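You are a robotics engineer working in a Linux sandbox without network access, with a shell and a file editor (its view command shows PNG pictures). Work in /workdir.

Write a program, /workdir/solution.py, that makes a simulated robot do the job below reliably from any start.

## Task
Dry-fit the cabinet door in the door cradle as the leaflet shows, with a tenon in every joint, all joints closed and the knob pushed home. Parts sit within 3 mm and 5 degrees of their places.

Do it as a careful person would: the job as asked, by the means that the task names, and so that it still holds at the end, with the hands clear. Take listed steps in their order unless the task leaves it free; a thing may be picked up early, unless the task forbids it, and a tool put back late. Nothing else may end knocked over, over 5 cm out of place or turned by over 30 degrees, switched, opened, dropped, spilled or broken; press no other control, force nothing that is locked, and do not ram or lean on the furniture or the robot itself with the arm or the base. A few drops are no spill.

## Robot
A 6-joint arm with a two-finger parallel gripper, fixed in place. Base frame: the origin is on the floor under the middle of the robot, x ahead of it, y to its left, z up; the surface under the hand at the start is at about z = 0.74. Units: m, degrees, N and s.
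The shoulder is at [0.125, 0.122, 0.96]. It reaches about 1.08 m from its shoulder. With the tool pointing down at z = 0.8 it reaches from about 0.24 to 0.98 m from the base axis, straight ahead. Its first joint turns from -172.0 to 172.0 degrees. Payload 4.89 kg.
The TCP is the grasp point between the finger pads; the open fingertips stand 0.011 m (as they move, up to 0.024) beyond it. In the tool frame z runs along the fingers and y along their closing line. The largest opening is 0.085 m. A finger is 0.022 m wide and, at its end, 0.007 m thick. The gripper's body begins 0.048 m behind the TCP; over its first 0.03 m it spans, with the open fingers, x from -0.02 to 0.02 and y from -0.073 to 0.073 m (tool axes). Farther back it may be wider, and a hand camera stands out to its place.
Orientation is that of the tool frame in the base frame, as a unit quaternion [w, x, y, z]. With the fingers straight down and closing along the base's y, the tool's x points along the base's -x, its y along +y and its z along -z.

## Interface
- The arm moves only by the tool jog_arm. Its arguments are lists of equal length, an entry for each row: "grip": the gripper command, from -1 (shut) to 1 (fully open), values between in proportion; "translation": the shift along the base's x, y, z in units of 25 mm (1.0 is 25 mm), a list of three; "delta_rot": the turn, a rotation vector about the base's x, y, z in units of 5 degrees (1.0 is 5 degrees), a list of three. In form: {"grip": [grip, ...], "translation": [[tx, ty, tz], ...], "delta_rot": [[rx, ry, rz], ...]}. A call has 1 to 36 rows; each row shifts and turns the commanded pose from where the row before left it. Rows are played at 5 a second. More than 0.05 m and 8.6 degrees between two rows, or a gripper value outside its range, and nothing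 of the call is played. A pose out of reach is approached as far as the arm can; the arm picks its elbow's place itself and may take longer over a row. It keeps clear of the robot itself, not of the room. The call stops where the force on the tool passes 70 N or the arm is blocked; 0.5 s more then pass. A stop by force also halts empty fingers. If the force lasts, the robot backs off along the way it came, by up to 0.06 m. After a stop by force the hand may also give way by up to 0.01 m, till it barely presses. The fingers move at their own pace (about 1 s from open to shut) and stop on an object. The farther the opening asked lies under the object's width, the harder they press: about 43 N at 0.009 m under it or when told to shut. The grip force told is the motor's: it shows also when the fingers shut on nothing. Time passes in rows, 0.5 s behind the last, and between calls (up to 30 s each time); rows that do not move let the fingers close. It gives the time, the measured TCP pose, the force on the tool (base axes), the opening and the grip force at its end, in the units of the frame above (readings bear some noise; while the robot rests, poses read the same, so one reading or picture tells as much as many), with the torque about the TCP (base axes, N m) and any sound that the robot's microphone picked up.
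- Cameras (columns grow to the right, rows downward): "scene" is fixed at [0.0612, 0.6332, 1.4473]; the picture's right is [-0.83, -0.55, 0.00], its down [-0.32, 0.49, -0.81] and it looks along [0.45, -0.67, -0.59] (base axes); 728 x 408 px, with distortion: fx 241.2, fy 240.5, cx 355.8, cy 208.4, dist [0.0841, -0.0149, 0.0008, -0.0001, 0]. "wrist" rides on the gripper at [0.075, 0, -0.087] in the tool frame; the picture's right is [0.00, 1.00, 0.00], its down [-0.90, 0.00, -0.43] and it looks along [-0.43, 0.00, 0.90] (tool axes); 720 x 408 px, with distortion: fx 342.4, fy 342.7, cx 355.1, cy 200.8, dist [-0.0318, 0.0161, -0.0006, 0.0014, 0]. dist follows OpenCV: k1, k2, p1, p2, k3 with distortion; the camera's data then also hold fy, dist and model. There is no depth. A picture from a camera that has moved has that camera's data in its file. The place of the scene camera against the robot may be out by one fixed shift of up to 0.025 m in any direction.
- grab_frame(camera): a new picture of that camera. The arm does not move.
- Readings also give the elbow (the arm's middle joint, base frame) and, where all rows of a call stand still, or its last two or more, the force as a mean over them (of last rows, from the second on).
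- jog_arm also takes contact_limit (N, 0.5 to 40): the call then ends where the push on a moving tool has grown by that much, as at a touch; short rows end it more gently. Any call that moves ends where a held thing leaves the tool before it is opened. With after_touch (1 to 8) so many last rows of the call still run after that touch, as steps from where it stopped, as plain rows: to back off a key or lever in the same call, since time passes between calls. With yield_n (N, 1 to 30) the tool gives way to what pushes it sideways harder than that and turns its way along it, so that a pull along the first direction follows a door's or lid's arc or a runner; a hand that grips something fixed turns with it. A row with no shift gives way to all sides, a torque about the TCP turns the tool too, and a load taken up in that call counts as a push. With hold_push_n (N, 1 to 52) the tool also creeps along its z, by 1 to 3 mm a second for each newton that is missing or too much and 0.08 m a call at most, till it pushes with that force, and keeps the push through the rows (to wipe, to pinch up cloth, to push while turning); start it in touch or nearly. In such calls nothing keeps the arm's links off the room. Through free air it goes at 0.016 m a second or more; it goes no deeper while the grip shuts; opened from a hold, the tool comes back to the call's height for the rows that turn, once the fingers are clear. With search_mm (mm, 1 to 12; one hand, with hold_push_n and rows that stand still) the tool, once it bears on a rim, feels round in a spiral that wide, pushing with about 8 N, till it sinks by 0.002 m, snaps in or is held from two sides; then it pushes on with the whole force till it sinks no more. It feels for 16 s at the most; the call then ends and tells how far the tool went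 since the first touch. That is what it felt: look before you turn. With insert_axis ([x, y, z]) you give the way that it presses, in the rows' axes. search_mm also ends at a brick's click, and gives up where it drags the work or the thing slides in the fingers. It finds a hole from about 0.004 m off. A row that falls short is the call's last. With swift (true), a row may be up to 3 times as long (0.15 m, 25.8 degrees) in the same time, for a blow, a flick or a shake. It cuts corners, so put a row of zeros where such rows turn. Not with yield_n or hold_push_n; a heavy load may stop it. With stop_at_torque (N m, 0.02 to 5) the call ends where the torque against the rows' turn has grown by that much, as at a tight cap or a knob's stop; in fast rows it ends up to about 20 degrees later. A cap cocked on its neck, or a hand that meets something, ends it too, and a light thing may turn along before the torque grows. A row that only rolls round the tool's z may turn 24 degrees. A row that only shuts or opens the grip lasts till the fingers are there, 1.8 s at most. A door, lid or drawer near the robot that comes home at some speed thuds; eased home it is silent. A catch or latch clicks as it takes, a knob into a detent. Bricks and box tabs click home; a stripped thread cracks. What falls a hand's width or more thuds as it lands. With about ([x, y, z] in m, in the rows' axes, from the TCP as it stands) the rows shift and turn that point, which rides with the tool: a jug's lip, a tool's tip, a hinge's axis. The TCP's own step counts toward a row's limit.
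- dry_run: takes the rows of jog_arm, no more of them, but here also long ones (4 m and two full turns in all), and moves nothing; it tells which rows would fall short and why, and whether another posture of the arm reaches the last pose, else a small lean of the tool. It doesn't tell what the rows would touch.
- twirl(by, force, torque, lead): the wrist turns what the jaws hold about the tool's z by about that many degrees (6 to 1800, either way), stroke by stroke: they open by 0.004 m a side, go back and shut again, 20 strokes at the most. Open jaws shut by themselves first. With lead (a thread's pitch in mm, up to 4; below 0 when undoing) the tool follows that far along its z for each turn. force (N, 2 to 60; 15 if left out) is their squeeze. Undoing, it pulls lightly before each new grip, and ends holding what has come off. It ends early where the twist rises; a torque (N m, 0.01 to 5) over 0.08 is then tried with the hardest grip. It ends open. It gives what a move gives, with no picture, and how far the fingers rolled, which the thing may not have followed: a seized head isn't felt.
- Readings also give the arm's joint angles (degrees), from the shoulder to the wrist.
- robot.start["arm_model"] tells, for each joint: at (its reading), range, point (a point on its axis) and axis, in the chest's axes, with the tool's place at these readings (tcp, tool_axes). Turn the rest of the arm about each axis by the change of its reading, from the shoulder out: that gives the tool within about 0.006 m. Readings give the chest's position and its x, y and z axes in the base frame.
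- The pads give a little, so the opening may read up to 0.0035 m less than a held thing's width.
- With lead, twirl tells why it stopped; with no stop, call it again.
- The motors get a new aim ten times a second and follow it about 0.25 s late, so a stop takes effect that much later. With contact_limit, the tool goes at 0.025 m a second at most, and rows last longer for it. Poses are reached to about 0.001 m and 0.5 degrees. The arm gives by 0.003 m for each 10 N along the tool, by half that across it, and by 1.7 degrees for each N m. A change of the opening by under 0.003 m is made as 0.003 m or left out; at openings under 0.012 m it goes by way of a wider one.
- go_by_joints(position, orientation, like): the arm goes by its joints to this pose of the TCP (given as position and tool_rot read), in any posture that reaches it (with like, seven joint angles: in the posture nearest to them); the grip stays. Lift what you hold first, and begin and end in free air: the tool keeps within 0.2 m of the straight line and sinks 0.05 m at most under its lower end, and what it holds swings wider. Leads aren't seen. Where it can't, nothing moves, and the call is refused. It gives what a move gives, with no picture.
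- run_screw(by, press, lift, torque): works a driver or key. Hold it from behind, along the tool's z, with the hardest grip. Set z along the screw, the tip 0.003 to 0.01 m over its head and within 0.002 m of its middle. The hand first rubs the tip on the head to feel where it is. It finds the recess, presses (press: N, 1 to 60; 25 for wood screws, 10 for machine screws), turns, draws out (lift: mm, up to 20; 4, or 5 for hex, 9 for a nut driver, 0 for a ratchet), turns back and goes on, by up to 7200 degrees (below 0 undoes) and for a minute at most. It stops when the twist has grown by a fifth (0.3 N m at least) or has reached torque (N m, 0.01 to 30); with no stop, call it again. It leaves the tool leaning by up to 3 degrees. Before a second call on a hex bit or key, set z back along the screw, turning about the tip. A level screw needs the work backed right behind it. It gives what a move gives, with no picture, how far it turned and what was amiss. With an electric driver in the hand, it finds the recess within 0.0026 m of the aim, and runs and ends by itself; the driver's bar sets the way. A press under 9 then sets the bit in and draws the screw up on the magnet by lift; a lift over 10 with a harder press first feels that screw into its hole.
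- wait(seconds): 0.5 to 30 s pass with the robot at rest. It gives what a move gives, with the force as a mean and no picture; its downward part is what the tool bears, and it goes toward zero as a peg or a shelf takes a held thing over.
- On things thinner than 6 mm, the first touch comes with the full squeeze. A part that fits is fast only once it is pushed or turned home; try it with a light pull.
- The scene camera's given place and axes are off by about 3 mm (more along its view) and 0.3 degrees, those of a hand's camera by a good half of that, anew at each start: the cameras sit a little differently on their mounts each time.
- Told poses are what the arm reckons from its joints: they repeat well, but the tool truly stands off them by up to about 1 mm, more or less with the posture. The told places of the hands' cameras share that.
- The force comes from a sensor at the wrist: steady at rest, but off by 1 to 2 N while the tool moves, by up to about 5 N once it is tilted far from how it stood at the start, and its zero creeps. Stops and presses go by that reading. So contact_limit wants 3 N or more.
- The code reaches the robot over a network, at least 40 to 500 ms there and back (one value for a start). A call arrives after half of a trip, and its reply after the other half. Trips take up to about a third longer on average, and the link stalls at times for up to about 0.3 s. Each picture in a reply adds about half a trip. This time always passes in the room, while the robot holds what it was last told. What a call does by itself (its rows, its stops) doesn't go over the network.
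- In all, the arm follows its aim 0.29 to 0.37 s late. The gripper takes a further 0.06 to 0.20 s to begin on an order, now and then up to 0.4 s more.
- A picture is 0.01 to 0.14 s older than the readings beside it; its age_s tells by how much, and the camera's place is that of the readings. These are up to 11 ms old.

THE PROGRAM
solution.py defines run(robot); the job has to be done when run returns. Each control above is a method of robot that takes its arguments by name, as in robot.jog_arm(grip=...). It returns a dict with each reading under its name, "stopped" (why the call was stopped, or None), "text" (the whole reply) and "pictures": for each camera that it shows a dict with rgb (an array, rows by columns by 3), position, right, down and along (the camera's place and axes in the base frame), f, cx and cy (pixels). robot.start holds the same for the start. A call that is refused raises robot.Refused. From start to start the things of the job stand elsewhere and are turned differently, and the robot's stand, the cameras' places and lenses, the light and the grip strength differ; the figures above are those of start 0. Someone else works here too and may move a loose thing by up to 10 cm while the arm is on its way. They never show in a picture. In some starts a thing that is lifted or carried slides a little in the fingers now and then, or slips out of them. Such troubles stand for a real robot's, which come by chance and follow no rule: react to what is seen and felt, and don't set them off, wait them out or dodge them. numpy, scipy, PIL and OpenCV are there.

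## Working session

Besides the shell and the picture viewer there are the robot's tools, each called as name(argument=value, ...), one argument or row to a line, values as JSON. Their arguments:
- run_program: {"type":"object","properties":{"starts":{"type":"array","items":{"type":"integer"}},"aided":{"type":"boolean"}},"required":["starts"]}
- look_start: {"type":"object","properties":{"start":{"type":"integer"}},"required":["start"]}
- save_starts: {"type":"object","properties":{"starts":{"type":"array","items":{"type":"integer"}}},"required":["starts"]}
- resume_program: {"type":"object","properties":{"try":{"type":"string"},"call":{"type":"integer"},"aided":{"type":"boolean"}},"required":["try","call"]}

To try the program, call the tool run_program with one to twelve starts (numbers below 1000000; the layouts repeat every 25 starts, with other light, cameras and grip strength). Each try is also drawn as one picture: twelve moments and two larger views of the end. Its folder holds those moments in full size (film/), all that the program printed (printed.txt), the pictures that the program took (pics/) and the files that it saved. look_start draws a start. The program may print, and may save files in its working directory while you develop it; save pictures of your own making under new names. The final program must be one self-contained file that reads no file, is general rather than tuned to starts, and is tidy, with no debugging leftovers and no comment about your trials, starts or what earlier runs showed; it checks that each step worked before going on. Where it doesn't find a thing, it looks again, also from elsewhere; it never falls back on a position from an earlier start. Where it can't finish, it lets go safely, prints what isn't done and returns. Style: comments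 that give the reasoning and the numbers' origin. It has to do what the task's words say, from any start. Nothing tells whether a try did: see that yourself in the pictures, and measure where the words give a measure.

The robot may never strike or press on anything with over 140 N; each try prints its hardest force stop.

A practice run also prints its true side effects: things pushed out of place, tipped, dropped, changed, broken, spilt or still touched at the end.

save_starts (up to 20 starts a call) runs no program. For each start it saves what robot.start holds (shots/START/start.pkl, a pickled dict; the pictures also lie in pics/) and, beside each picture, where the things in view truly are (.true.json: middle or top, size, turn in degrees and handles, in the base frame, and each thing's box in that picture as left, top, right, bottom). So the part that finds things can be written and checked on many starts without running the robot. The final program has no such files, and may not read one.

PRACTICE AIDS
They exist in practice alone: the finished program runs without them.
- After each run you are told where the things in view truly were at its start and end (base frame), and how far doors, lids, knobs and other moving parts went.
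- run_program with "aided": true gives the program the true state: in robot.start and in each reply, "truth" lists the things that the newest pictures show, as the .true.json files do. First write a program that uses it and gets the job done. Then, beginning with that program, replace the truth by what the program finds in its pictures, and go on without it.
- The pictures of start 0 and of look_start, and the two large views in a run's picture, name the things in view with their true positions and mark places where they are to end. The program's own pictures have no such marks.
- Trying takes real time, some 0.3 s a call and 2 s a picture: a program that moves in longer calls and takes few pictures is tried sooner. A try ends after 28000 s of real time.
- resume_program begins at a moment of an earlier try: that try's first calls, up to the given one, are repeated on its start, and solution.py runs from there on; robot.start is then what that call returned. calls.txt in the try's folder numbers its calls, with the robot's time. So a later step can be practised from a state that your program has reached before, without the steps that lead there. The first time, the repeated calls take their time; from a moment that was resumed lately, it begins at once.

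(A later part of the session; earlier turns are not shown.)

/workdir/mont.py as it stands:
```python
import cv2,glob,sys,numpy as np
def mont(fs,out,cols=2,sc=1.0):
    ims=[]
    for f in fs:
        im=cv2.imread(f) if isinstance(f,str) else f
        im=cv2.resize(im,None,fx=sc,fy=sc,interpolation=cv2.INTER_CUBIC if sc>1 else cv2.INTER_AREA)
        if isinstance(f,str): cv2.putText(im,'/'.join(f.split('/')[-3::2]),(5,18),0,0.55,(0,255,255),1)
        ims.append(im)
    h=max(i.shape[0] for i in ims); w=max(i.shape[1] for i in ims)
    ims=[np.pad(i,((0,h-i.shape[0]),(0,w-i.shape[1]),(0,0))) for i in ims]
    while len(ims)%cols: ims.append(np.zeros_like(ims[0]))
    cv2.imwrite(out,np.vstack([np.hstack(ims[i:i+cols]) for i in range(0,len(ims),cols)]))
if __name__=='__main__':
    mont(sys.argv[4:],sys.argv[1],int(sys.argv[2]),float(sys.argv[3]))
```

View /workdir/pics/m1.png

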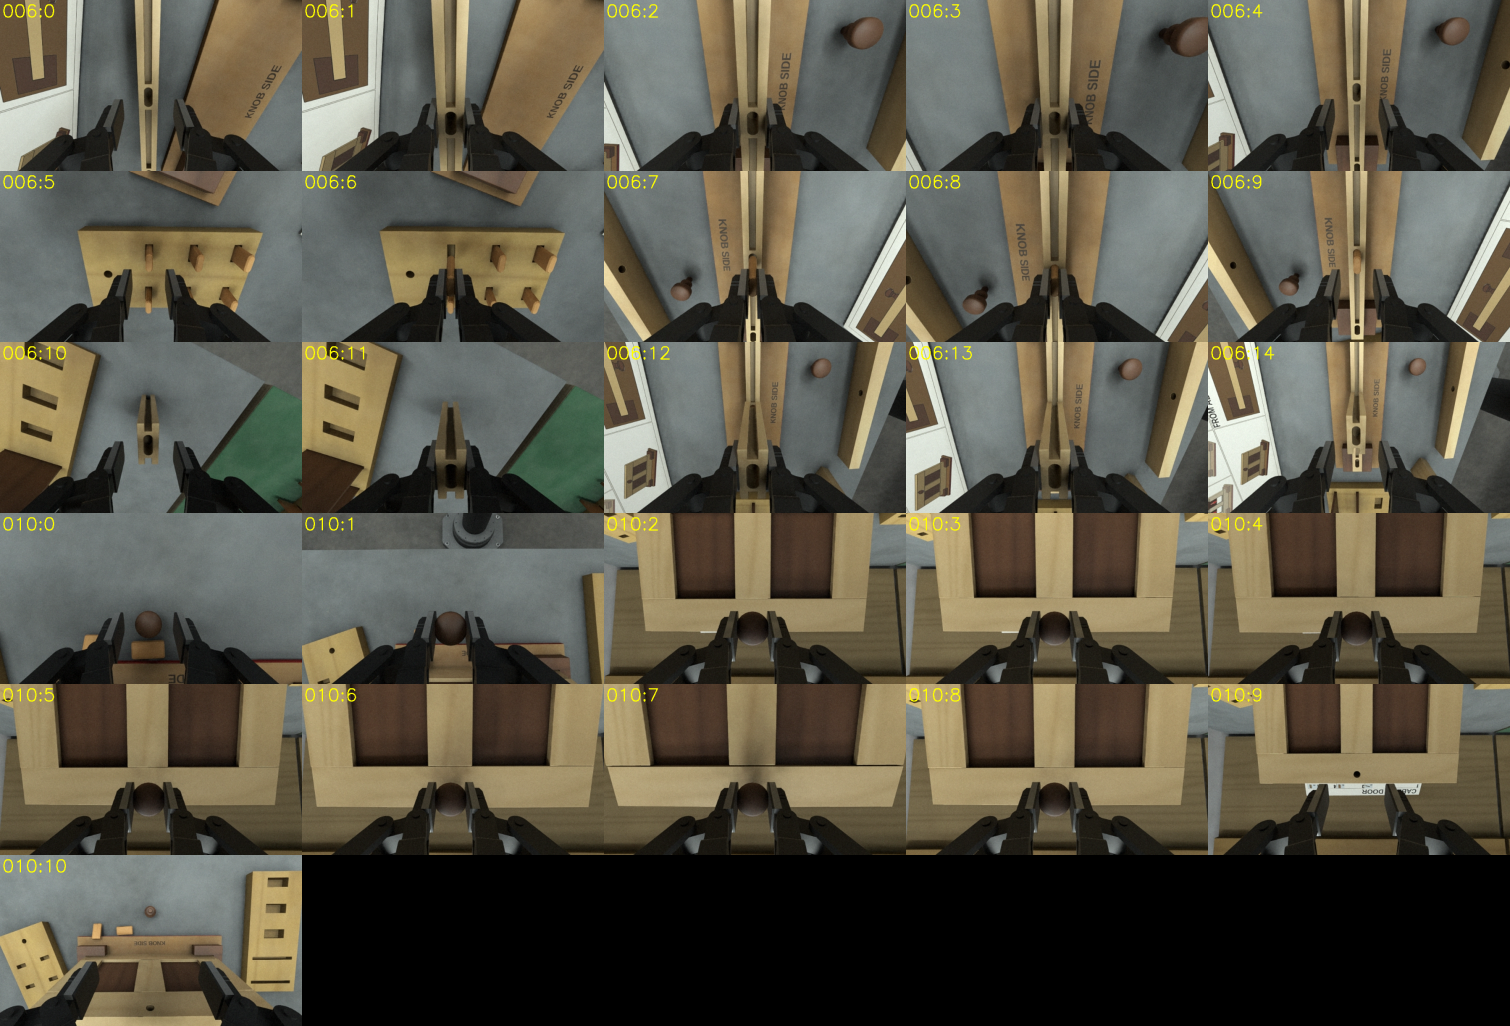

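```bash
mkdir -p /workdir/src && cd /workdir/src && cat > a_geometry.py <<'E'
"""Dry-fit the cabinet door in its cradle, in the order of the leaflet.

The program keeps a model of every thing on the bench and fits the models' edges to the pictures
of the wrist camera.  Each part is looked at just before it is taken, again in the hand and again
where it was put.  Lengths are in mm and angles in degrees; a pose is a 4 x 4 matrix.
"""
import itertools

import cv2
import numpy as np
from numpy.linalg import inv, norm
from scipy import fft
from scipy.spatial.transform import Rotation

TABLE = 740.0
X, Y, Z = np.eye(3)


class Failed(Exception):
    """A step did not work; the text tells what was seen or felt."""


# ---------------------------------------------------------------------------------------------
# Poses and boxes
# ---------------------------------------------------------------------------------------------

def shift(x=0.0, y=0.0, z=0.0):
    pose = np.eye(4)
    pose[:3, 3] = x, y, z
    return pose


def turn(x=0.0, y=0.0, z=0.0):
    """The pose that turns by this rotation vector."""
    pose = np.eye(4)
    pose[:3, :3] = cv2.Rodrigues(np.radians([x, y, z]))[0]
    return pose


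def apply(pose, points):
    return np.asarray(points) @ pose[:3, :3].T + pose[:3, 3]


def rotation_between(a, b):
    """The rotation vector, in base axes, that turns pose a into pose b."""
    return Rotation.from_matrix(b[:3, :3] @ a[:3, :3].T).as_rotvec(degrees=True)


def nudged(pose, step):
    """The pose after a shift (step[:3]) and a turn about its origin (step[3:]), in base axes."""
    result = turn(*step[3:]) @ pose
    result[:3, 3] = pose[:3, 3] + step[:3]
    return result


def between(a, b, share):
    return nudged(a, share * np.r_[b[:3, 3] - a[:3, 3], rotation_between(a, b)])


def heading(pose):
    return np.degrees(np.arctan2(pose[1, 0], pose[0, 0]))


def unit(vectors):
    return vectors / np.maximum(norm(vectors, axis=-1, keepdims=True), 1e-9)


def box(x0, x1, y0, y1, z0, z1):
    """A box is the matrix that maps the cube from -1 to 1 onto it, so a pose can multiply it."""
    scale = np.diag([abs(x1 - x0) / 2, abs(y1 - y0) / 2, abs(z1 - z0) / 2, 1])
    return shift((x0 + x1) / 2, (y0 + y1) / 2, (z0 + z1) / 2) @ scale


def rod(a, b, across, half_width, half_depth, overhang=0.0):
    """The box along the line from a to b whose width lies in the direction `across`."""
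    along = unit(b - a)
    result = shift(*(a + b) / 2)
    result[:3, :3] = np.c_[along * (norm(b - a) / 2 + overhang), across * half_width,
                           np.cross(along, across) * half_depth]
    return result


def grown(boxes, margin):
    result = np.array(boxes)
    result[..., :3, :3] *= 1 + margin / norm(result[..., :3, :3], axis=-2, keepdims=True)
    return result


def corners(boxes):
    cube = np.array([(*signs, 1) for signs in itertools.product((-1, 1), repeat=3)])
    return (boxes @ cube.T)[..., :3, :].swapaxes(-1, -2).reshape(-1, 3)


def clearance(these, those, enough=40.0):
    """The least gap between two sets of boxes (below 0: overlap), by separating axes."""
    extent_a, extent_b = abs(these[:, :3, :3]).sum(2), abs(those[:, :3, :3]).sum(2)
    apart = abs(these[:, None, :3, 3] - those[:, :3, 3]) - extent_a[:, None] - extent_b
    i, j = np.nonzero(apart.max(2) < enough)
    if len(i) == 0:
        return enough
    a, b = these[i, :3, :3], those[j, :3, :3]
    edges_a, edges_b = unit(a.swapaxes(1, 2)), unit(b.swapaxes(1, 2))
    crossed = np.cross(edges_a[:, :, None], edges_b[:, None]).reshape(-1, 9, 3)
    # Parallel edges span no axis; the small term puts a harmless one in its place.
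    axes = unit(np.concatenate([edges_a, edges_b, crossed + 1e-6 * Z], axis=1))
    offset = (these[i, :3, 3] - those[j, :3, 3])[..., None]
    gaps = abs(axes @ offset)[..., 0] - abs(axes @ a).sum(2) - abs(axes @ b).sum(2)
    return min(enough, gaps.max(1).min())


def hidden(points, eye, boxes):
    """Which of the points lie behind (or in) one of the boxes, seen from the eye."""
    into = inv(boxes)
    start = (into[:, :3, :3] @ eye + into[:, :3, 3])[:, None]
    ray = (points - eye) @ into[:, :3, :3].swapaxes(1, 2) + 1e-12
    near, far = (-1 - start) / ray, (1 - start) / ray
    enter, leave = np.minimum(near, far).max(2), np.maximum(near, far).min(2)
    return ((enter < leave) & (enter < 1) & (leave > 0)).any(0)


E
cat > b_shapes.py <<'E'
# ---------------------------------------------------------------------------------------------
# The things' shapes, measured from close pictures.  A part's origin is its middle; as it stands
# in the door, its x runs along the door, its y through the door and its z up.
# ---------------------------------------------------------------------------------------------

MORTISES = (-127.0, 0.0, 127.0)  # along a stile
MORTISE_DEPTH = 20.5
GROOVE_DEPTH = 8.0
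BORE_HEIGHT = 8.5                # over the bored stile's middle, in its -y face
CRADLE_FLOOR = 12.0              # over the table
SOCKETS = [(x, y) for y in (-25, 30, 85) for x in (-32, 32)]  # of the tenon block
SLOTS = (60, 120)                # of the stand, along its y


def line(a, b, faces, spacing):
    """Samples of a straight edge: point, direction and the normals of the faces that show it."""
    a, b = np.array(a, float), np.array(b, float)
    length = norm(b - a)
    count = max(2, round(length / spacing))
    margin = min(1.5, length / 4)  # the blur rounds the corners
    points = a + np.linspace(margin, length - margin, count)[:, None] * unit(b - a)
    return np.c_[points, np.tile(np.r_[unit(b - a), faces[0], faces[-1]], (count, 1))]


def box_edges(solid, spacing):
    edges = []
    for along, i, j in ((0, 1, 2), (1, 2, 0), (2, 0, 1)):
        for s, t in itertools.product((-1, 1), repeat=2):
            faces = s * np.eye(3)[i], t * np.eye(3)[j]
            ends = [apply(solid, faces[0] + faces[1] + e * np.eye(3)[along]) for e in (-1, 1)]
            edges.append(line(*ends, faces, spacing))
    return np.vstack(edges)


def moved_edges(pose, edges):
    result = (edges.reshape(-1, 4, 3) @ pose[:3, :3].T).reshape(-1, 12)
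    result[:, :3] += pose[:3, 3]
    return result


def rectangle(face, length, width, spacing):
    """The rim of a square-cornered hole round the origin of `face`, whose z is the normal."""
    ring = [(length * x / 2, width * y / 2, 0) for x, y in ((1, 1), (-1, 1), (-1, -1), (1, -1))]
    sides = [line(a, b, [Z], spacing) for a, b in zip(ring, np.roll(ring, 1, axis=0))]
    return moved_edges(face, np.vstack(sides))


def oval(face, length, width):
    """The rim of a round-ended hole or top; a circle where length and width are the same."""
    radius, half = width / 2, (length - width) / 2
    edges = []
    for angle in np.radians(np.arange(11.25, 360, 22.5)):
        c, s = np.cos(angle), np.sin(angle)
        edges.append([np.r_[np.sign(c) * half + radius * c, radius * s, 0, -s, c, 0, Z, Z]])
    if half > 0:
        edges += [line((-half, y, 0), (half, y, 0), [Z], 3) for y in (-radius, radius)]
    return moved_edges(face, np.vstack(edges))


def turned_solid(profile, half_length=0.0):
    """Surface points of a convex turned body, given as (radius, z), drawn out along x."""
    angles = np.radians(np.arange(3.75, 360, 7.5))
    c, s = np.cos(angles), np.sin(angles)
    return np.vstack([np.c_[np.sign(c) * half_length + r * c, r * s, z + 0 * c]
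                      for r, z in profile])


class Shape:
    """Boxes (they hide things and are kept clear of), sharp edges and rounded convex bodies."""

    def __init__(self, name, boxes, edges, bodies=(), symmetries=()):
        self.name = name
        self.boxes = np.array(boxes)
        self.edges = np.vstack(edges)
        self.bodies = bodies
        self.symmetries = [np.eye(4), *symmetries]
        self.half = corners(self.boxes).max(0)


HALF_TURNS = [turn(z=180), turn(x=180), turn(y=180)]


def stile_shape(name, bored):
    solid = box(-150, 150, -10, 10, -22.5, 22.5)
    face = turn(x=180 * bored) @ shift(z=22.5)
    edges = [box_edges(solid, 5)]
    edges += [oval(face @ shift(x), 22.8, 8.8) for x in MORTISES]
    edges += [rectangle(face @ shift(x), 97, 7, 5) for x in (-63.5, 63.5)]
    if bored:
        edges.append(oval(shift(0, -10, BORE_HEIGHT) @ turn(x=90), 10, 10))
    return Shape(name, [solid], edges, symmetries=[] if bored else HALF_TURNS[:1])


def rail_shape(name, grooves, symmetries):
    solid = box(-23, 23, -10, 10, -55, 55)
    edges = [box_edges(solid, 3.5)]
    for side in grooves:
        edges[0] = edges[0][(side * edges[0][:, 0] < 22.9) | (abs(edges[0][:, 1]) > 4.5)]
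        rim, floor = side * 23, side * (23 - GROOVE_DEPTH)
        edges += [line((rim, y, -55), (rim, y, 55), [side * X], 6) for y in (-3.5, 3.5)]
        for end in (-1, 1):
            z = 55 * end
            edges += [line((rim, y, z), (floor, y, z), [end * Z], 2.5) for y in (-3.5, 3.5)]
            edges.append(line((floor, -3.5, z), (floor, 3.5, z), [end * Z], 2))
    edges += [oval(turn(x=flip) @ shift(z=55), 22.8, 8.8) for flip in (0, 180)]
    return Shape(name, [solid], edges, symmetries=symmetries)


def tenon_shape():
    ends = [oval(turn(x=flip) @ shift(z=20), 20, 6) for flip in (0, 180)]
    body = turned_solid([(3, -20), (4, -19), (4, 19), (3, 20)], half_length=7)
    return Shape("tenon", [box(-11, 11, -4, 4, -20, 20)], ends, [body], HALF_TURNS)


def panel_shape():
    solid = box(-47.5, 47.5, -3, 3, -62, 62)
    return Shape("panel", [solid], [box_edges(solid, 4)], symmetries=HALF_TURNS)


def knob_shape():
    """The knob stands on its peg: 14 mm of peg, then the collar, the neck and the head."""
    profiles = ([(4, -20), (4.7, -19.3), (4.7, -6)],
                [(9, -6), (9, -3), (6.5, -1)],
                [(6.5, -1), (6.5, 5)],
                [(6.5, 4), (12, 8), (13.8, 11), (13.8, 14), (12, 17), (7, 19.3), (0.1, 20)])
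    boxes = [box(-5, 5, -5, 5, -20, -6), box(-9, 9, -9, 9, -6, 6), box(-14, 14, -14, 14, 6, 20)]
    return Shape("knob", boxes, [np.empty((0, 12))], [turned_solid(p) for p in profiles])


def cradle_shape():
    """The origin is on the table; the side marked KNOB SIDE is -y."""
    plate, top = box(-180, 180, -55, 55, 0, CRADLE_FLOOR), 34
    boxes, edges = [plate], [box_edges(plate, 8)]
    outline = [(105, -34), (171.5, -34), (171.5, 34), (105, 34),
               (105, 11), (151, 11), (151, -11), (105, -11)]
    for end in (np.eye(4), turn(z=180)):
        boxes += [end @ box(*plan, CRADLE_FLOOR, top)
                  for plan in ((105, 171.5, -34, -11), (105, 171.5, 11, 34), (151, 171.5, -11, 11))]
        edges += [moved_edges(end, line((*a, top), (*b, top), [Z], 3.5))
                  for a, b in zip(outline, np.roll(outline, 1, axis=0))]
    return Shape("cradle", boxes, edges)


def block_shape():
    solid = box(-60, 60, -110, 110, -12, 12)
    return Shape("tenon block", [solid], [box_edges(solid, 6), oval(shift(0, -80, 12), 11, 11)])


def stand_shape():
    solid = box(-60, 60, -145, 145, -12, 12)
    pockets = [rectangle(shift(0, y, 12), 48, 22, 6) for y in (0, -60, -120)]
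    return Shape("stand", [solid], [box_edges(solid, 7), *pockets])


def leaflet_shape():
    """An A3 card that leans back on a prop; the origin is the middle of its front lower edge."""
    sheet = turn(x=-27) @ shift(z=148.5) @ turn(x=90)
    boxes = [sheet @ box(-210, 210, -148.5, 148.5, -6, 0), box(-210, 210, 70, 195, 0, 135)]
    return Shape("leaflet", boxes, [rectangle(sheet, 420, 297, 8)])


PLAIN_STILE = stile_shape("plain stile", bored=False)
BORED_STILE = stile_shape("bored stile", bored=True)
END_RAIL = rail_shape("end rail", [1], [turn(x=180)])
TWIN_RAIL = rail_shape("twin-grooved rail", [-1, 1], HALF_TURNS)
TENON, PANEL, KNOB = tenon_shape(), panel_shape(), knob_shape()
CRADLE, BLOCK, STAND, LEAFLET = cradle_shape(), block_shape(), stand_shape(), leaflet_shape()


class Thing:
    def __init__(self, shape, pose):
        self.shape = shape
        self.pose = pose

    @property
    def place(self):
        return self.pose[:3, 3]

    @property
    def boxes(self):
        return self.pose @ self.shape.boxes


def boxes_of(things, without=()):
    return np.concatenate([np.empty((0, 4, 4))] + [t.boxes for t in things if t not in without])


# The wrist camera's nominal place in the tool frame, from the robot's description.
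CAMERA = shift(75, 0, -87.2) @ turn(y=-25.5) @ turn(z=90)
DOWN = turn(y=180)  # the tool pointing down, its camera on the -x side


def fingertip(opening):
    """How far the fingertips stand beyond the TCP: they swing on links of 57 mm, 11 to 24 mm."""
    return np.sqrt(57.0 ** 2 - (opening / 2 - 6) ** 2) - 33


def finger_boxes(opening):
    """Both fingers in the tool frame: pad, its back, and the inner and outer links."""
    y, tip = opening / 2, fingertip(opening)
    finger = np.array([
        box(-11, 11, y, y + 7.5, tip - 38, tip),
        box(-8, 8, y + 7, y + 14, tip - 38, tip - 9),
        box(-14, 14, y + 2, y + 32, tip - 57, tip - 37),
        rod(np.array([0, y + 7.5, tip - 44]), np.array([0, 13, -77]), X, 20, 6, 6),
        rod(np.array([0, y + 25.5, tip - 51]), np.array([0, 55 + y / 6, -64 - y / 2]), X, 11, 7, 7)])
    return np.concatenate([finger, turn(z=180) @ finger])


def hand_boxes(opening):
    """The fingers, the palm with its links, the gripper's base, the camera and its bracket."""
    body = [box(-20, 20, -62, 62, -95, -62), box(-40, 40, -42, 42, -190, -72),
            CAMERA @ box(-24, 24, -24, 24, -30, 4), box(30, 85, -10, 10, -135, -100)]
    return np.concatenate([finger_boxes(opening), body])


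E
cat > c_vision.py <<'E'
# ---------------------------------------------------------------------------------------------
# Seeing: fitting a shape's edges to the wrist camera's pictures
# ---------------------------------------------------------------------------------------------

class Lens:
    """The wrist camera's optics, and its mount, which differs a little from the told one."""

    def __init__(self, picture):
        self.focal = np.array([picture["f"], picture["fy"]])
        self.centre = np.array([picture["cx"], picture["cy"]])
        self.distortion = picture["dist"]
        self.size = np.array(picture["rgb"].shape[1::-1])
        self.mount = CAMERA

    def project(self, points):
        """Pixels of points in the camera's frame; those far out of view land far outside."""
        x, y = np.clip(points[:, :2] / np.maximum(points[:, 2:], 1e-3), -2, 2).T
        k1, k2, p1, p2, k3 = self.distortion
        r2 = x * x + y * y
        radial = 1 + r2 * (k1 + r2 * (k2 + r2 * k3))
        return self.centre + self.focal * np.c_[
            x * radial + 2 * p1 * x * y + p2 * (r2 + 2 * x * x),
            y * radial + 2 * p2 * x * y + p1 * (r2 + 2 * y * y)]

    def shows(self, pixels, border=4):
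        return ((pixels > border) & (pixels < self.size - 1 - border)).all(1)


class View:
    """One picture of the wrist camera, with the tool's pose and the fingers that are in it."""

    def __init__(self, lens, picture, position, opening):
        self.lens = lens
        # The camera's axes are told with more digits than the tool's own orientation.
        axes = np.array([picture["right"], picture["down"], picture["along"]]).T
        self.tool = shift(*position)
        self.tool[:3, :3] = Rotation.from_matrix(axes).as_matrix() @ CAMERA[:3, :3].T
        self.fingers = self.tool @ grown(finger_boxes(opening), 1.0)
        self.image = cv2.GaussianBlur(picture["rgb"].astype(np.float32), (0, 0), 0.7)
        # An edge is as sure as it stands out from the grain, which the median slope measures.
        self.grain = max(1.0, np.median(norm(self.image[:, 1:] - self.image[:, :-1], axis=2)))

    @property
    def camera(self):
        return self.tool @ self.lens.mount

    def project(self, points):
        return self.lens.project(apply(inv(self.camera), points))

    def sample(self, pixels):
        pixels = pixels.astype(np.float32)
        return cv2.remap(self.image, pixels[..., 0], pixels[..., 1], cv2.INTER_CUBIC,
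                         borderMode=cv2.BORDER_REPLICATE)

    def sees(self, points, obstacles):
        blockers = np.concatenate([self.fingers, obstacles])
        return self.lens.shows(self.project(points)) & ~hidden(points, self.camera[:3, 3], blockers)

    def outline(self, thing):
        """Points and directions along the silhouette of a thing's rounded bodies."""
        clouds = [apply(thing.pose, body) for body in thing.shape.bodies]
        pixels = [self.project(cloud).astype(np.float32) for cloud in clouds]
        hulls = [cv2.convexHull(p, returnPoints=False)[:, 0] for p in pixels]
        result = []
        for k, (cloud, hull) in enumerate(zip(clouds, hulls)):
            ring = np.r_[hull, hull[0]]
            run = np.r_[0, np.cumsum(norm(np.diff(pixels[k][ring], axis=0), axis=1))]
            marks = np.arange(1, run[-1] - 1, max(2.5, run[-1] / 70))
            before, points, after = (
                np.array([np.interp(marks + d, run, c) for c in cloud[ring].T]).T for d in (-1, 0, 1))
            others = [p[h] for i, (p, h) in enumerate(zip(pixels, hulls)) if i != k]
            free = [all(cv2.pointPolygonTest(o, tuple(u), True) < -1 for o in others)
                    for u in self.project(points)]
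            result.append(np.c_[points, unit(after - before)][np.array(free, bool)])
        return result

    def edges(self, thing, things):
        """The samples (point, direction) of a thing's edges that this picture can show."""
        edges = moved_edges(thing.pose, thing.shape.edges)
        to_eye = unit(self.camera[:3, 3] - edges[:, :3])
        facing = np.maximum((edges[:, 6:9] * to_eye).sum(1), (edges[:, 9:] * to_eye).sum(1))
        edges = np.vstack([edges[facing > 0.12, :6], *self.outline(thing)])
        # Shrunk a little, the boxes do not hide the edges that lie in their own faces.
        solids = grown(boxes_of([*things, thing], [thing] if thing.shape.bodies else []), -0.3)
        return edges[self.sees(edges[:, :3], solids)]


class Tracks:
    """For each edge sample in a view: the picture's slope along a short track across the edge,
    and how far along that track (px) a step of the thing or of the camera's mount moves it."""

    STEP = 0.5

    def __init__(self, view, thing, things, reach):
        edges = view.edges(thing, things)
        self.count = len(edges)
        if self.count == 0:
            return
        into = inv(view.camera)
        self.points, local = edges[:, :3], apply(into, edges[:, :3])
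        self.pixels = view.lens.project(local)
        along = unit(view.project(self.points + 0.1 * edges[:, 3:]) - self.pixels)
        self.across = along[:, ::-1] * (-1, 1)
        pull = np.c_[self.across, -(self.across * local[:, :2]).sum(1) / local[:, 2]]
        pull *= view.lens.focal[0] / local[:, 2:]
        force = pull @ into[:3, :3]
        self.by_thing = np.c_[force, np.radians(np.cross(self.points - thing.place, force))]
        self.by_mount = -np.c_[pull, np.radians(np.cross(local, pull))]

        spots = np.arange(-reach - 1, reach + 1.1, self.STEP)
        tracks = self.pixels[:, None] + spots[:, None] * self.across[:, None]
        colours = np.mean([view.sample(tracks + d * along[:, None]) for d in (-1, 0, 1)], axis=0)
        self.spots = spots[1:-1]
        self.slope = norm(colours[:, 2:] - colours[:, :-2], axis=2) / view.grain
        self.ridges = np.zeros_like(self.slope)
        middle = self.slope[:, 1:-1]
        self.ridges[:, 1:-1] = middle * (middle >= self.slope[:, 2:]) * (middle > self.slope[:, :-2])

    def nearest(self, reach):
        """Where the likeliest edge lies on each track (px), and how sure it is (0 to 1)."""
        sure = sureness(self.ridges)
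        best = (sure * np.exp(-0.5 * (self.spots / (0.6 * reach)) ** 2)).argmax(1)
        best, rows = np.clip(best, 1, len(self.spots) - 2), np.arange(self.count)
        a, b, c = (self.slope[rows, best + d] for d in (-1, 0, 1))
        offsets = self.spots[best] + self.STEP * (a - c) / (2 * np.minimum(a - 2 * b + c, -1e-6))
        return np.clip(offsets, -reach - 1, reach + 1), sure[rows, best]


def sureness(slope):
    """Half sure at three times the grain; beyond that a stronger edge counts little more."""
    return slope ** 2 / (slope ** 2 + 9)


def tracks_of(thing, views, things, reach):
    return [t for t in (Tracks(view, thing, things, reach) for view in views) if t.count]


def agreement(thing, views, things):
    """The share of a thing's edges in view that the pictures bear out, and the samples' count."""
    scores = [np.empty(0)]
    for tracks in tracks_of(thing, views, things, 2):
        offsets, sure = tracks.nearest(2)
        scores.append(sure * np.exp(-0.5 * (offsets / 0.8) ** 2))
    scores = np.concatenate(scores)
    return scores.sum() / max(len(scores), 12), len(scores)


def freedom(frame, shifts, turns, about=None):
    """How a pose is expected to stray: the columns are one standard deviation along and about
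    each axis of `frame`.  The turns are about the point `about`, given from the pose's origin."""
    axes = frame[:3, :3]
    result = np.zeros((6, 6))
    result[:3, :3], result[3:, 3:] = axes * shifts, axes * turns
    if about is not None:
        result[:3, 3:] = np.cross(about, np.radians(result[3:, 3:].T)).T
    return result


def snap(thing, views, things, spread):
    """Move a thing to the best of many trial poses; this tells close parallel edges apart."""
    reach = 30
    all_tracks = tracks_of(thing, views, things, reach)
    if not all_tracks:
        return
    moves = np.vstack([t.by_thing for t in all_tracks]) @ spread
    ridges = sureness(np.vstack([t.ridges for t in all_tracks])).astype(np.float32)
    spots, rows = all_tracks[0].spots, np.arange(len(moves))[:, None]
    random = np.random.default_rng(0)
    best = np.zeros((6, 1))
    for scatter, blur in ((1.2, 2.5), (0.4, 1.5), (0.15, 0.8)):
        bell = np.exp(-0.5 * ((spots[:, None] - spots) / blur) ** 2).astype(np.float32)
        support = np.max([np.roll(ridges, d, axis=1) * bell[0, abs(d)]
                          for d in range(-int(5 * blur), int(5 * blur) + 1)], axis=0)
        support[:, [0, -1]] = 0
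        trials = np.c_[best, np.repeat(best, 1200 // best.shape[1], axis=1)]
        trials[:, best.shape[1]:] += scatter * random.normal(size=(6, 1200))
        columns = np.rint((moves @ trials - spots[0]) / Tracks.STEP).astype(int)
        scores = support[rows, np.clip(columns, 0, len(spots) - 1)].mean(0)
        best = trials[:, np.argsort(0.004 * (trials ** 2).sum(0) - scores)[:12]]
    thing.pose = nudged(thing.pose, spread @ best[:, 0])


def fit(thing, views, things, spread, search=True, mount_spread=np.zeros((6, 6))):
    """Fit a thing's pose (and the camera's mount, if that is let free) to the views."""
    start, lens = thing.pose, views[0].lens
    if search:
        snap(thing, views, things, spread)
    strayed = np.zeros(12)  # in standard deviations
    strayed[:6] = np.linalg.pinv(spread) @ np.r_[thing.place - start[:3, 3],
                                                 rotation_between(start, thing.pose)]
    for reach in (3, 2, 2):
        all_tracks = tracks_of(thing, views, things, reach)
        if not all_tracks:
            break
        moves = np.vstack([np.c_[t.by_thing @ spread, t.by_mount @ mount_spread] for t in all_tracks])
        offsets, sure = np.hstack([t.nearest(reach) for t in all_tracks])
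        step = np.zeros(12)
        for _ in range(8):
            # Neighbouring samples share their errors, so each counts as good to only 0.7 px.
            weights = sure / (1 + ((offsets - moves @ step) / (reach / 4)) ** 2) / 0.7 ** 2
            step = np.linalg.solve(moves.T @ (weights[:, None] * moves) + np.eye(12),
                                   moves.T @ (weights * offsets) - strayed)
        strayed += step
        thing.pose = nudged(thing.pose, spread @ step[:6])
        lens.mount = lens.mount @ nudged(np.eye(4), mount_spread @ step[6:])
    return agreement(thing, views, things)[0]


E
cat > ../dev.py <<'E'
import pickle,glob,cv2,numpy as np,sys,time
def load(files=None):
    g={}
    src=''.join(open(f).read() for f in sorted(glob.glob('/workdir/src/[a-y]_*.py')))
    exec(compile(src,'solution_src','exec'),g); open('/tmp/solution_src','w').write(src); return g
globals().update({k:v for k,v in load().items() if not k.startswith('__')})
from mont import mont
def old_views(run):
    S=pickle.load(open(f'/workdir/runs/{run}/shots.pkl','rb')); S=[s for s in S if s['pic']['rgb'].shape[1]==720]; lens=Lens(S[0]['pic']); V=[]
    for s in S:
        v=View(lens,s['pic'],np.array(s['last']['position'])*1000,s['last']['grip_width']*1000); v.rgb=s['pic']['rgb']; v.truth=s['rd'].get('truth'); v.tag=s['tag']; V.append(v)
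    return V
def draw(v,things,only=None,sc=2,crop=None,fingers=False,gamma=0.75,dots=True):
    im=cv2.resize(v.rgb[...,::-1],None,fx=sc,fy=sc,interpolation=cv2.INTER_CUBIC); im=(255*(im/255.)**gamma).astype(np.uint8)
    for t in (things if only is None else only) if dots else []:
        tr=Tracks(v,t,things,2)
        if not tr.count: continue
        o,s=tr.nearest(2)
        for u,q in zip(tr.pixels,s*np.exp(-0.5*(o/0.8)**2)): cv2.circle(im,tuple(((u+.5)*sc-.5).round().astype(int)),1,(0,255,0) if q>0.4 else (0,0,255),-1)
    if fingers:
        for b in v.fingers: cv2.polylines(im,[cv2.convexHull((v.project(corners(b))*sc).astype(np.int32))],True,(255,255,0),1)
    if crop is not None:
        u=v.project(np.array([crop[0]],float))[0]; w,h=crop[1:]; x=int(np.clip(u[0]-w/2,0,720-w)*sc); y=int(np.clip(u[1]-h/2,0,408-h)*sc); im=im[y:y+int(h*sc),x:x+int(w*sc)]
    return im
def ps(p):
    r=rotation_between(turn(z=heading(p)),p)
    return '(%.2f %.2f %.2f yaw %.2f tilt %.2f %.2f)'%(*p[:3,3],heading(p),r[0],r[1])
np.set_printoptions(precision=2,suppress=True,linewidth=150)
E
cd .. && cat > t1.py <<'E'
from dev import *
V=old_views('013_start25')
V2=old_views('012_start28')
mont([draw(v,[],sc=1,fingers=True,gamma=0.5) for v in (V[0],V[2],V[4],V[5])],'pics/m1.png',2,1)
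V=old_views('005_start0')
cr=Thing(CRADLE,shift(710,-100,740)@turn(z=-90))
t=time.time()
print(fit(cr,V[:9],[cr],freedom(np.eye(4),(3,3,.7),(.1,.1,1)),mount_spread=freedom(np.eye(4),(2,2,2),(.2,.2,.2))),time.time()-t)
print(ps(cr.pose)); m=inv(CAMERA)@V[0].lens.mount; print(m[:3,3],rotation_between(np.eye(4),m))
for i in range(9):
    c=Thing(CRADLE,cr.pose); print(i,round(fit(c,[V[i]],[c],freedom(np.eye(4),(3,3,.5),(.05,.05,1))),2),ps(c.pose))
blk=Thing(BLOCK,shift(740,-381,752)@turn(z=-71)); print(fit(blk,V[24:28],[blk],freedom(np.eye(4),(3,3,.5),(.05,.05,1))),ps(blk.pose))
T=[Thing(TENON,blk.pose@shift(x,y,20)) for x,y in SOCKETS]
for t in T:
    p=t.pose; print(round(fit(t,V[24:28],[blk]+T,freedom(np.eye(4),(1,1,.5),(.5,.5,1))),2),ps(inv(blk.pose)@t.pose))
kn=Thing(KNOB,shift(607,-161,760)); print(fit(kn,V[28:31],[kn],freedom(np.eye(4),(2,2,.5),(.05,.05,0))),ps(kn.pose))
ims=[draw(v,[blk]+T,sc=4,crop=(T[2].place,120,100),dots=d) for d in(0,1) for v in V[25:28]]+[draw(v,[kn],sc=4,crop=(kn.place,120,100)) for v in V[28:31]]
mont(ims,'pics/m2.png',3,1)
E
python3 t1.py
```

```text
0.7769941512817558 0.18813323974609375
(709.97 -100.13 739.96 yaw -90.00 tilt 0.06 0.06)
[ 0.41 -0.15  0.16] [0.03 0.09 0.15]
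0 0.83 (709.92 -100.10 740.36 yaw -90.00 tilt 0.05 0.09)
1 0.82 (710.01 -100.72 740.15 yaw -89.99 tilt 0.06 0.06)
2 0.81 (709.94 -99.55 740.66 yaw -90.01 tilt 0.03 0.06)
3 0.76 (710.48 -100.05 740.07 yaw -90.15 tilt 0.04 0.06)
4 0.87 (710.04 -100.24 739.83 yaw -90.02 tilt 0.05 0.06)
5 0.83 (709.78 -100.02 740.02 yaw -89.99 tilt 0.05 0.06)
6 0.83 (710.11 -100.12 739.71 yaw -89.98 tilt 0.05 0.06)
7 0.71 (710.00 -99.91 740.01 yaw -89.93 tilt 0.06 0.05)
8 0.86 (709.96 -99.79 739.94 yaw -89.98 tilt 0.06 0.06)
0.7689317620897069 (740.31 -380.76 751.86 yaw -71.37 tilt -0.07 -0.10)
0.61 (-32.03 -24.97 20.33 yaw 0.44 tilt -0.11 0.47)
0.71 (32.25 -24.93 20.00 yaw 0.33 tilt -0.09 0.74)
0.57 (-32.03 30.33 19.78 yaw 0.05 tilt 0.01 -0.09)
0.75 (32.26 30.28 19.83 yaw 0.70 tilt -0.39 0.56)
0.8 (-32.09 85.47 20.09 yaw -0.29 tilt -0.45 0.07)
0.85 (32.11 85.49 20.17 yaw 0.55 tilt 0.05 0.15)
0.6249871299424465 (606.91 -161.12 760.95 yaw 0.00 tilt 0.00 -0.00)
```

View /workdir/pics/m1.png

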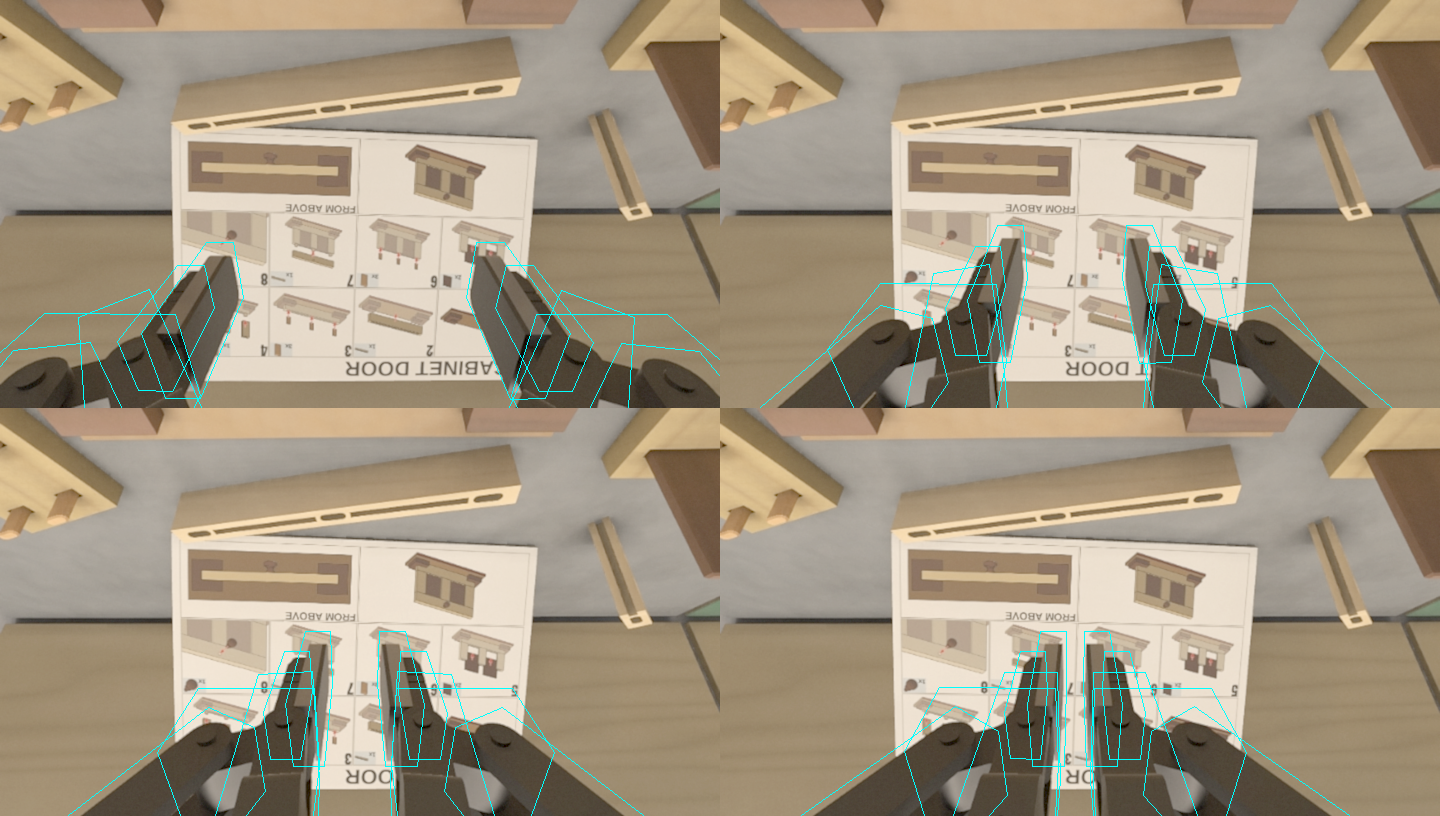

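View /workdir/pics/m2.png

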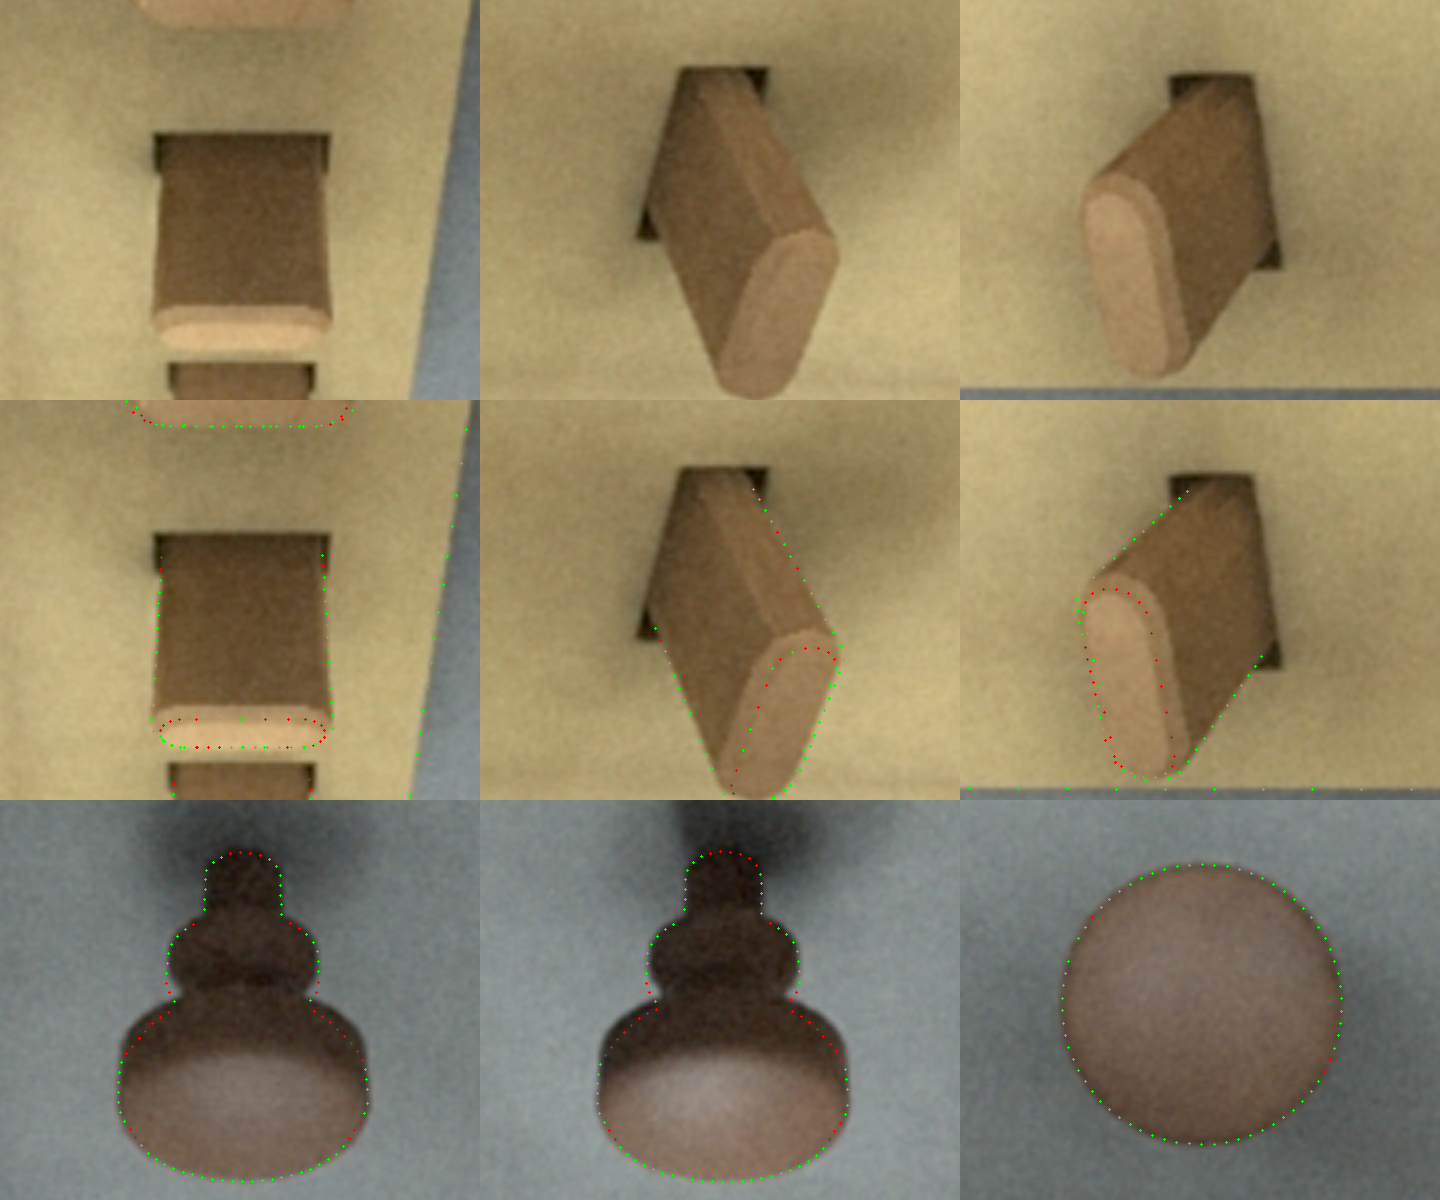

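```bash
cd /workdir && python3 - <<'E'
import re
s=open('src/b_shapes.py').read()
s=s.replace('''def oval(face, length, width):
    """The rim of a round-ended hole or top; a circle where length and width are the same."""''','''def oval(face, length, width):
    """The rim of a round-ended hole; a circle where length and width are the same."""''')
s=s.replace('''    ends = [oval(turn(x=flip) @ shift(z=20), 20, 6) for flip in (0, 180)]
    body = turned_solid([(3, -20), (4, -19), (4, 19), (3, 20)], half_length=7)
    return Shape("tenon", [box(-11, 11, -4, 4, -20, 20)], ends, [body], HALF_TURNS)''','''    """Of the 1 mm chamfer at each end, it is the rim towards the sides that shows."""
    rim = oval(shift(z=19), 22, 8)
    outward = unit(rim[:, :3] * (1, 1, 0) - np.clip(rim[:, :1], -7, 7) * X)
    rim[:, 6:9] = rim[:, 9:] = outward
    body = turned_solid([(3, -20), (4, -19), (4, 19), (3, 20)], half_length=7)
    return Shape("tenon", [box(-11, 11, -4, 4, -20, 20)], [rim, moved_edges(turn(x=180), rim)],
                 [body], HALF_TURNS)''')
open('src/b_shapes.py','w').write(s)
E
cat > t2.py <<'E'
from dev import *
from scipy.optimize import least_squares,minimize
V=old_views('005_start0'); V6=old_views('006_start0')
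cr=Thing(CRADLE,shift(710,-100,740)@turn(z=-90))
fit(cr,V[:9],[cr],freedom(np.eye(4),(3,3,.7),(.1,.1,1)),mount_spread=freedom(np.eye(4),(2,2,2),(.2,.2,.2)))
W=V[28:31]+[V6[i] for i in (2,3,7,8,9)]
for v in W: v.lens=V[0].lens
def mk(q):
    pr=([(q[0]-.7,-20),(q[0],-19.3),(q[0],-6)],[(q[1],q[2]),(q[1],q[3]),(q[4],q[5])],[(q[4],q[5]),(q[4],5)],[(q[4],q[6]),(q[7],q[8]),(q[9],q[10]),(q[9],q[11]),(q[12],q[13]),(7,q[14]),(0.1,20)])
    return Thing(Shape('knob',KNOB.boxes,[np.empty((0,12))],[turned_solid(p) for p in pr]),shift(q[15],q[16],760))
q=np.array([4.7,9,-6,-3,6,-1,4,12,7,13.8,9,15,12,17.5,19.5,606.9,-161.1])
def cost(q):
    k=mk(q); c=[]
    for t in tracks_of(k,W,[k],4):
        o,s=t.nearest(4); c.append(s*np.log(1+(o/0.5)**2))
    return np.concatenate(c).mean()
c=cost(q)
for st in (0.5,0.5,0.25,0.25,0.1,0.1):
    for i in range(len(q)):
        for d in(st,-st):
            while True:
                r=q.copy(); r[i]+=d; e=cost(r)
                if e<c-1e-4: q,c=r,e
                else: break
    print(round(c,3),q)
kn=mk(q)
mont([draw(v,[kn],sc=4,crop=(kn.place,110,110),gamma=0.6) for v in W[:2]+W[4:]],'pics/m2.png',3,1)
E
time python3 t2.py
```

```text
0.472 [   4.7    8.5   -6.5   -3.     6.5   -1.     4.    11.5    7.    13.8    9.    16.5   12.5   17.5   19.5  606.9 -161.1]
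0.472 [   4.7    8.5   -6.5   -3.     6.5   -1.     4.    11.5    7.    13.8    9.    16.5   12.5   17.5   19.5  606.9 -161.1]
0.449 [   4.45    8.5    -6.5    -3.25    6.5    -1.      4.     11.25    7.     13.8     9.     16.75   12.75   17.5    19.5   606.9  -161.1 ]
0.445 [   4.45    8.5    -6.5    -3.25    6.5    -1.      4.     11.25    7.     13.8     9.     16.5    12.75   17.5    19.5   606.9  -161.1 ]
0.374 [   4.55    8.6    -6.3    -3.45    6.4    -1.      4.     11.35    7.1    13.8     9.1    16.6    12.75   17.5    19.5   606.8  -161.2 ]
0.36 [   4.55    8.7    -6.2    -3.65    6.4    -1.      4.     11.45    7.1    13.8     9.1    16.6    12.75   17.5    19.5   606.8  -161.2 ]
real	0m6.245s
user	0m5.841s
sys	0m0.611s
```

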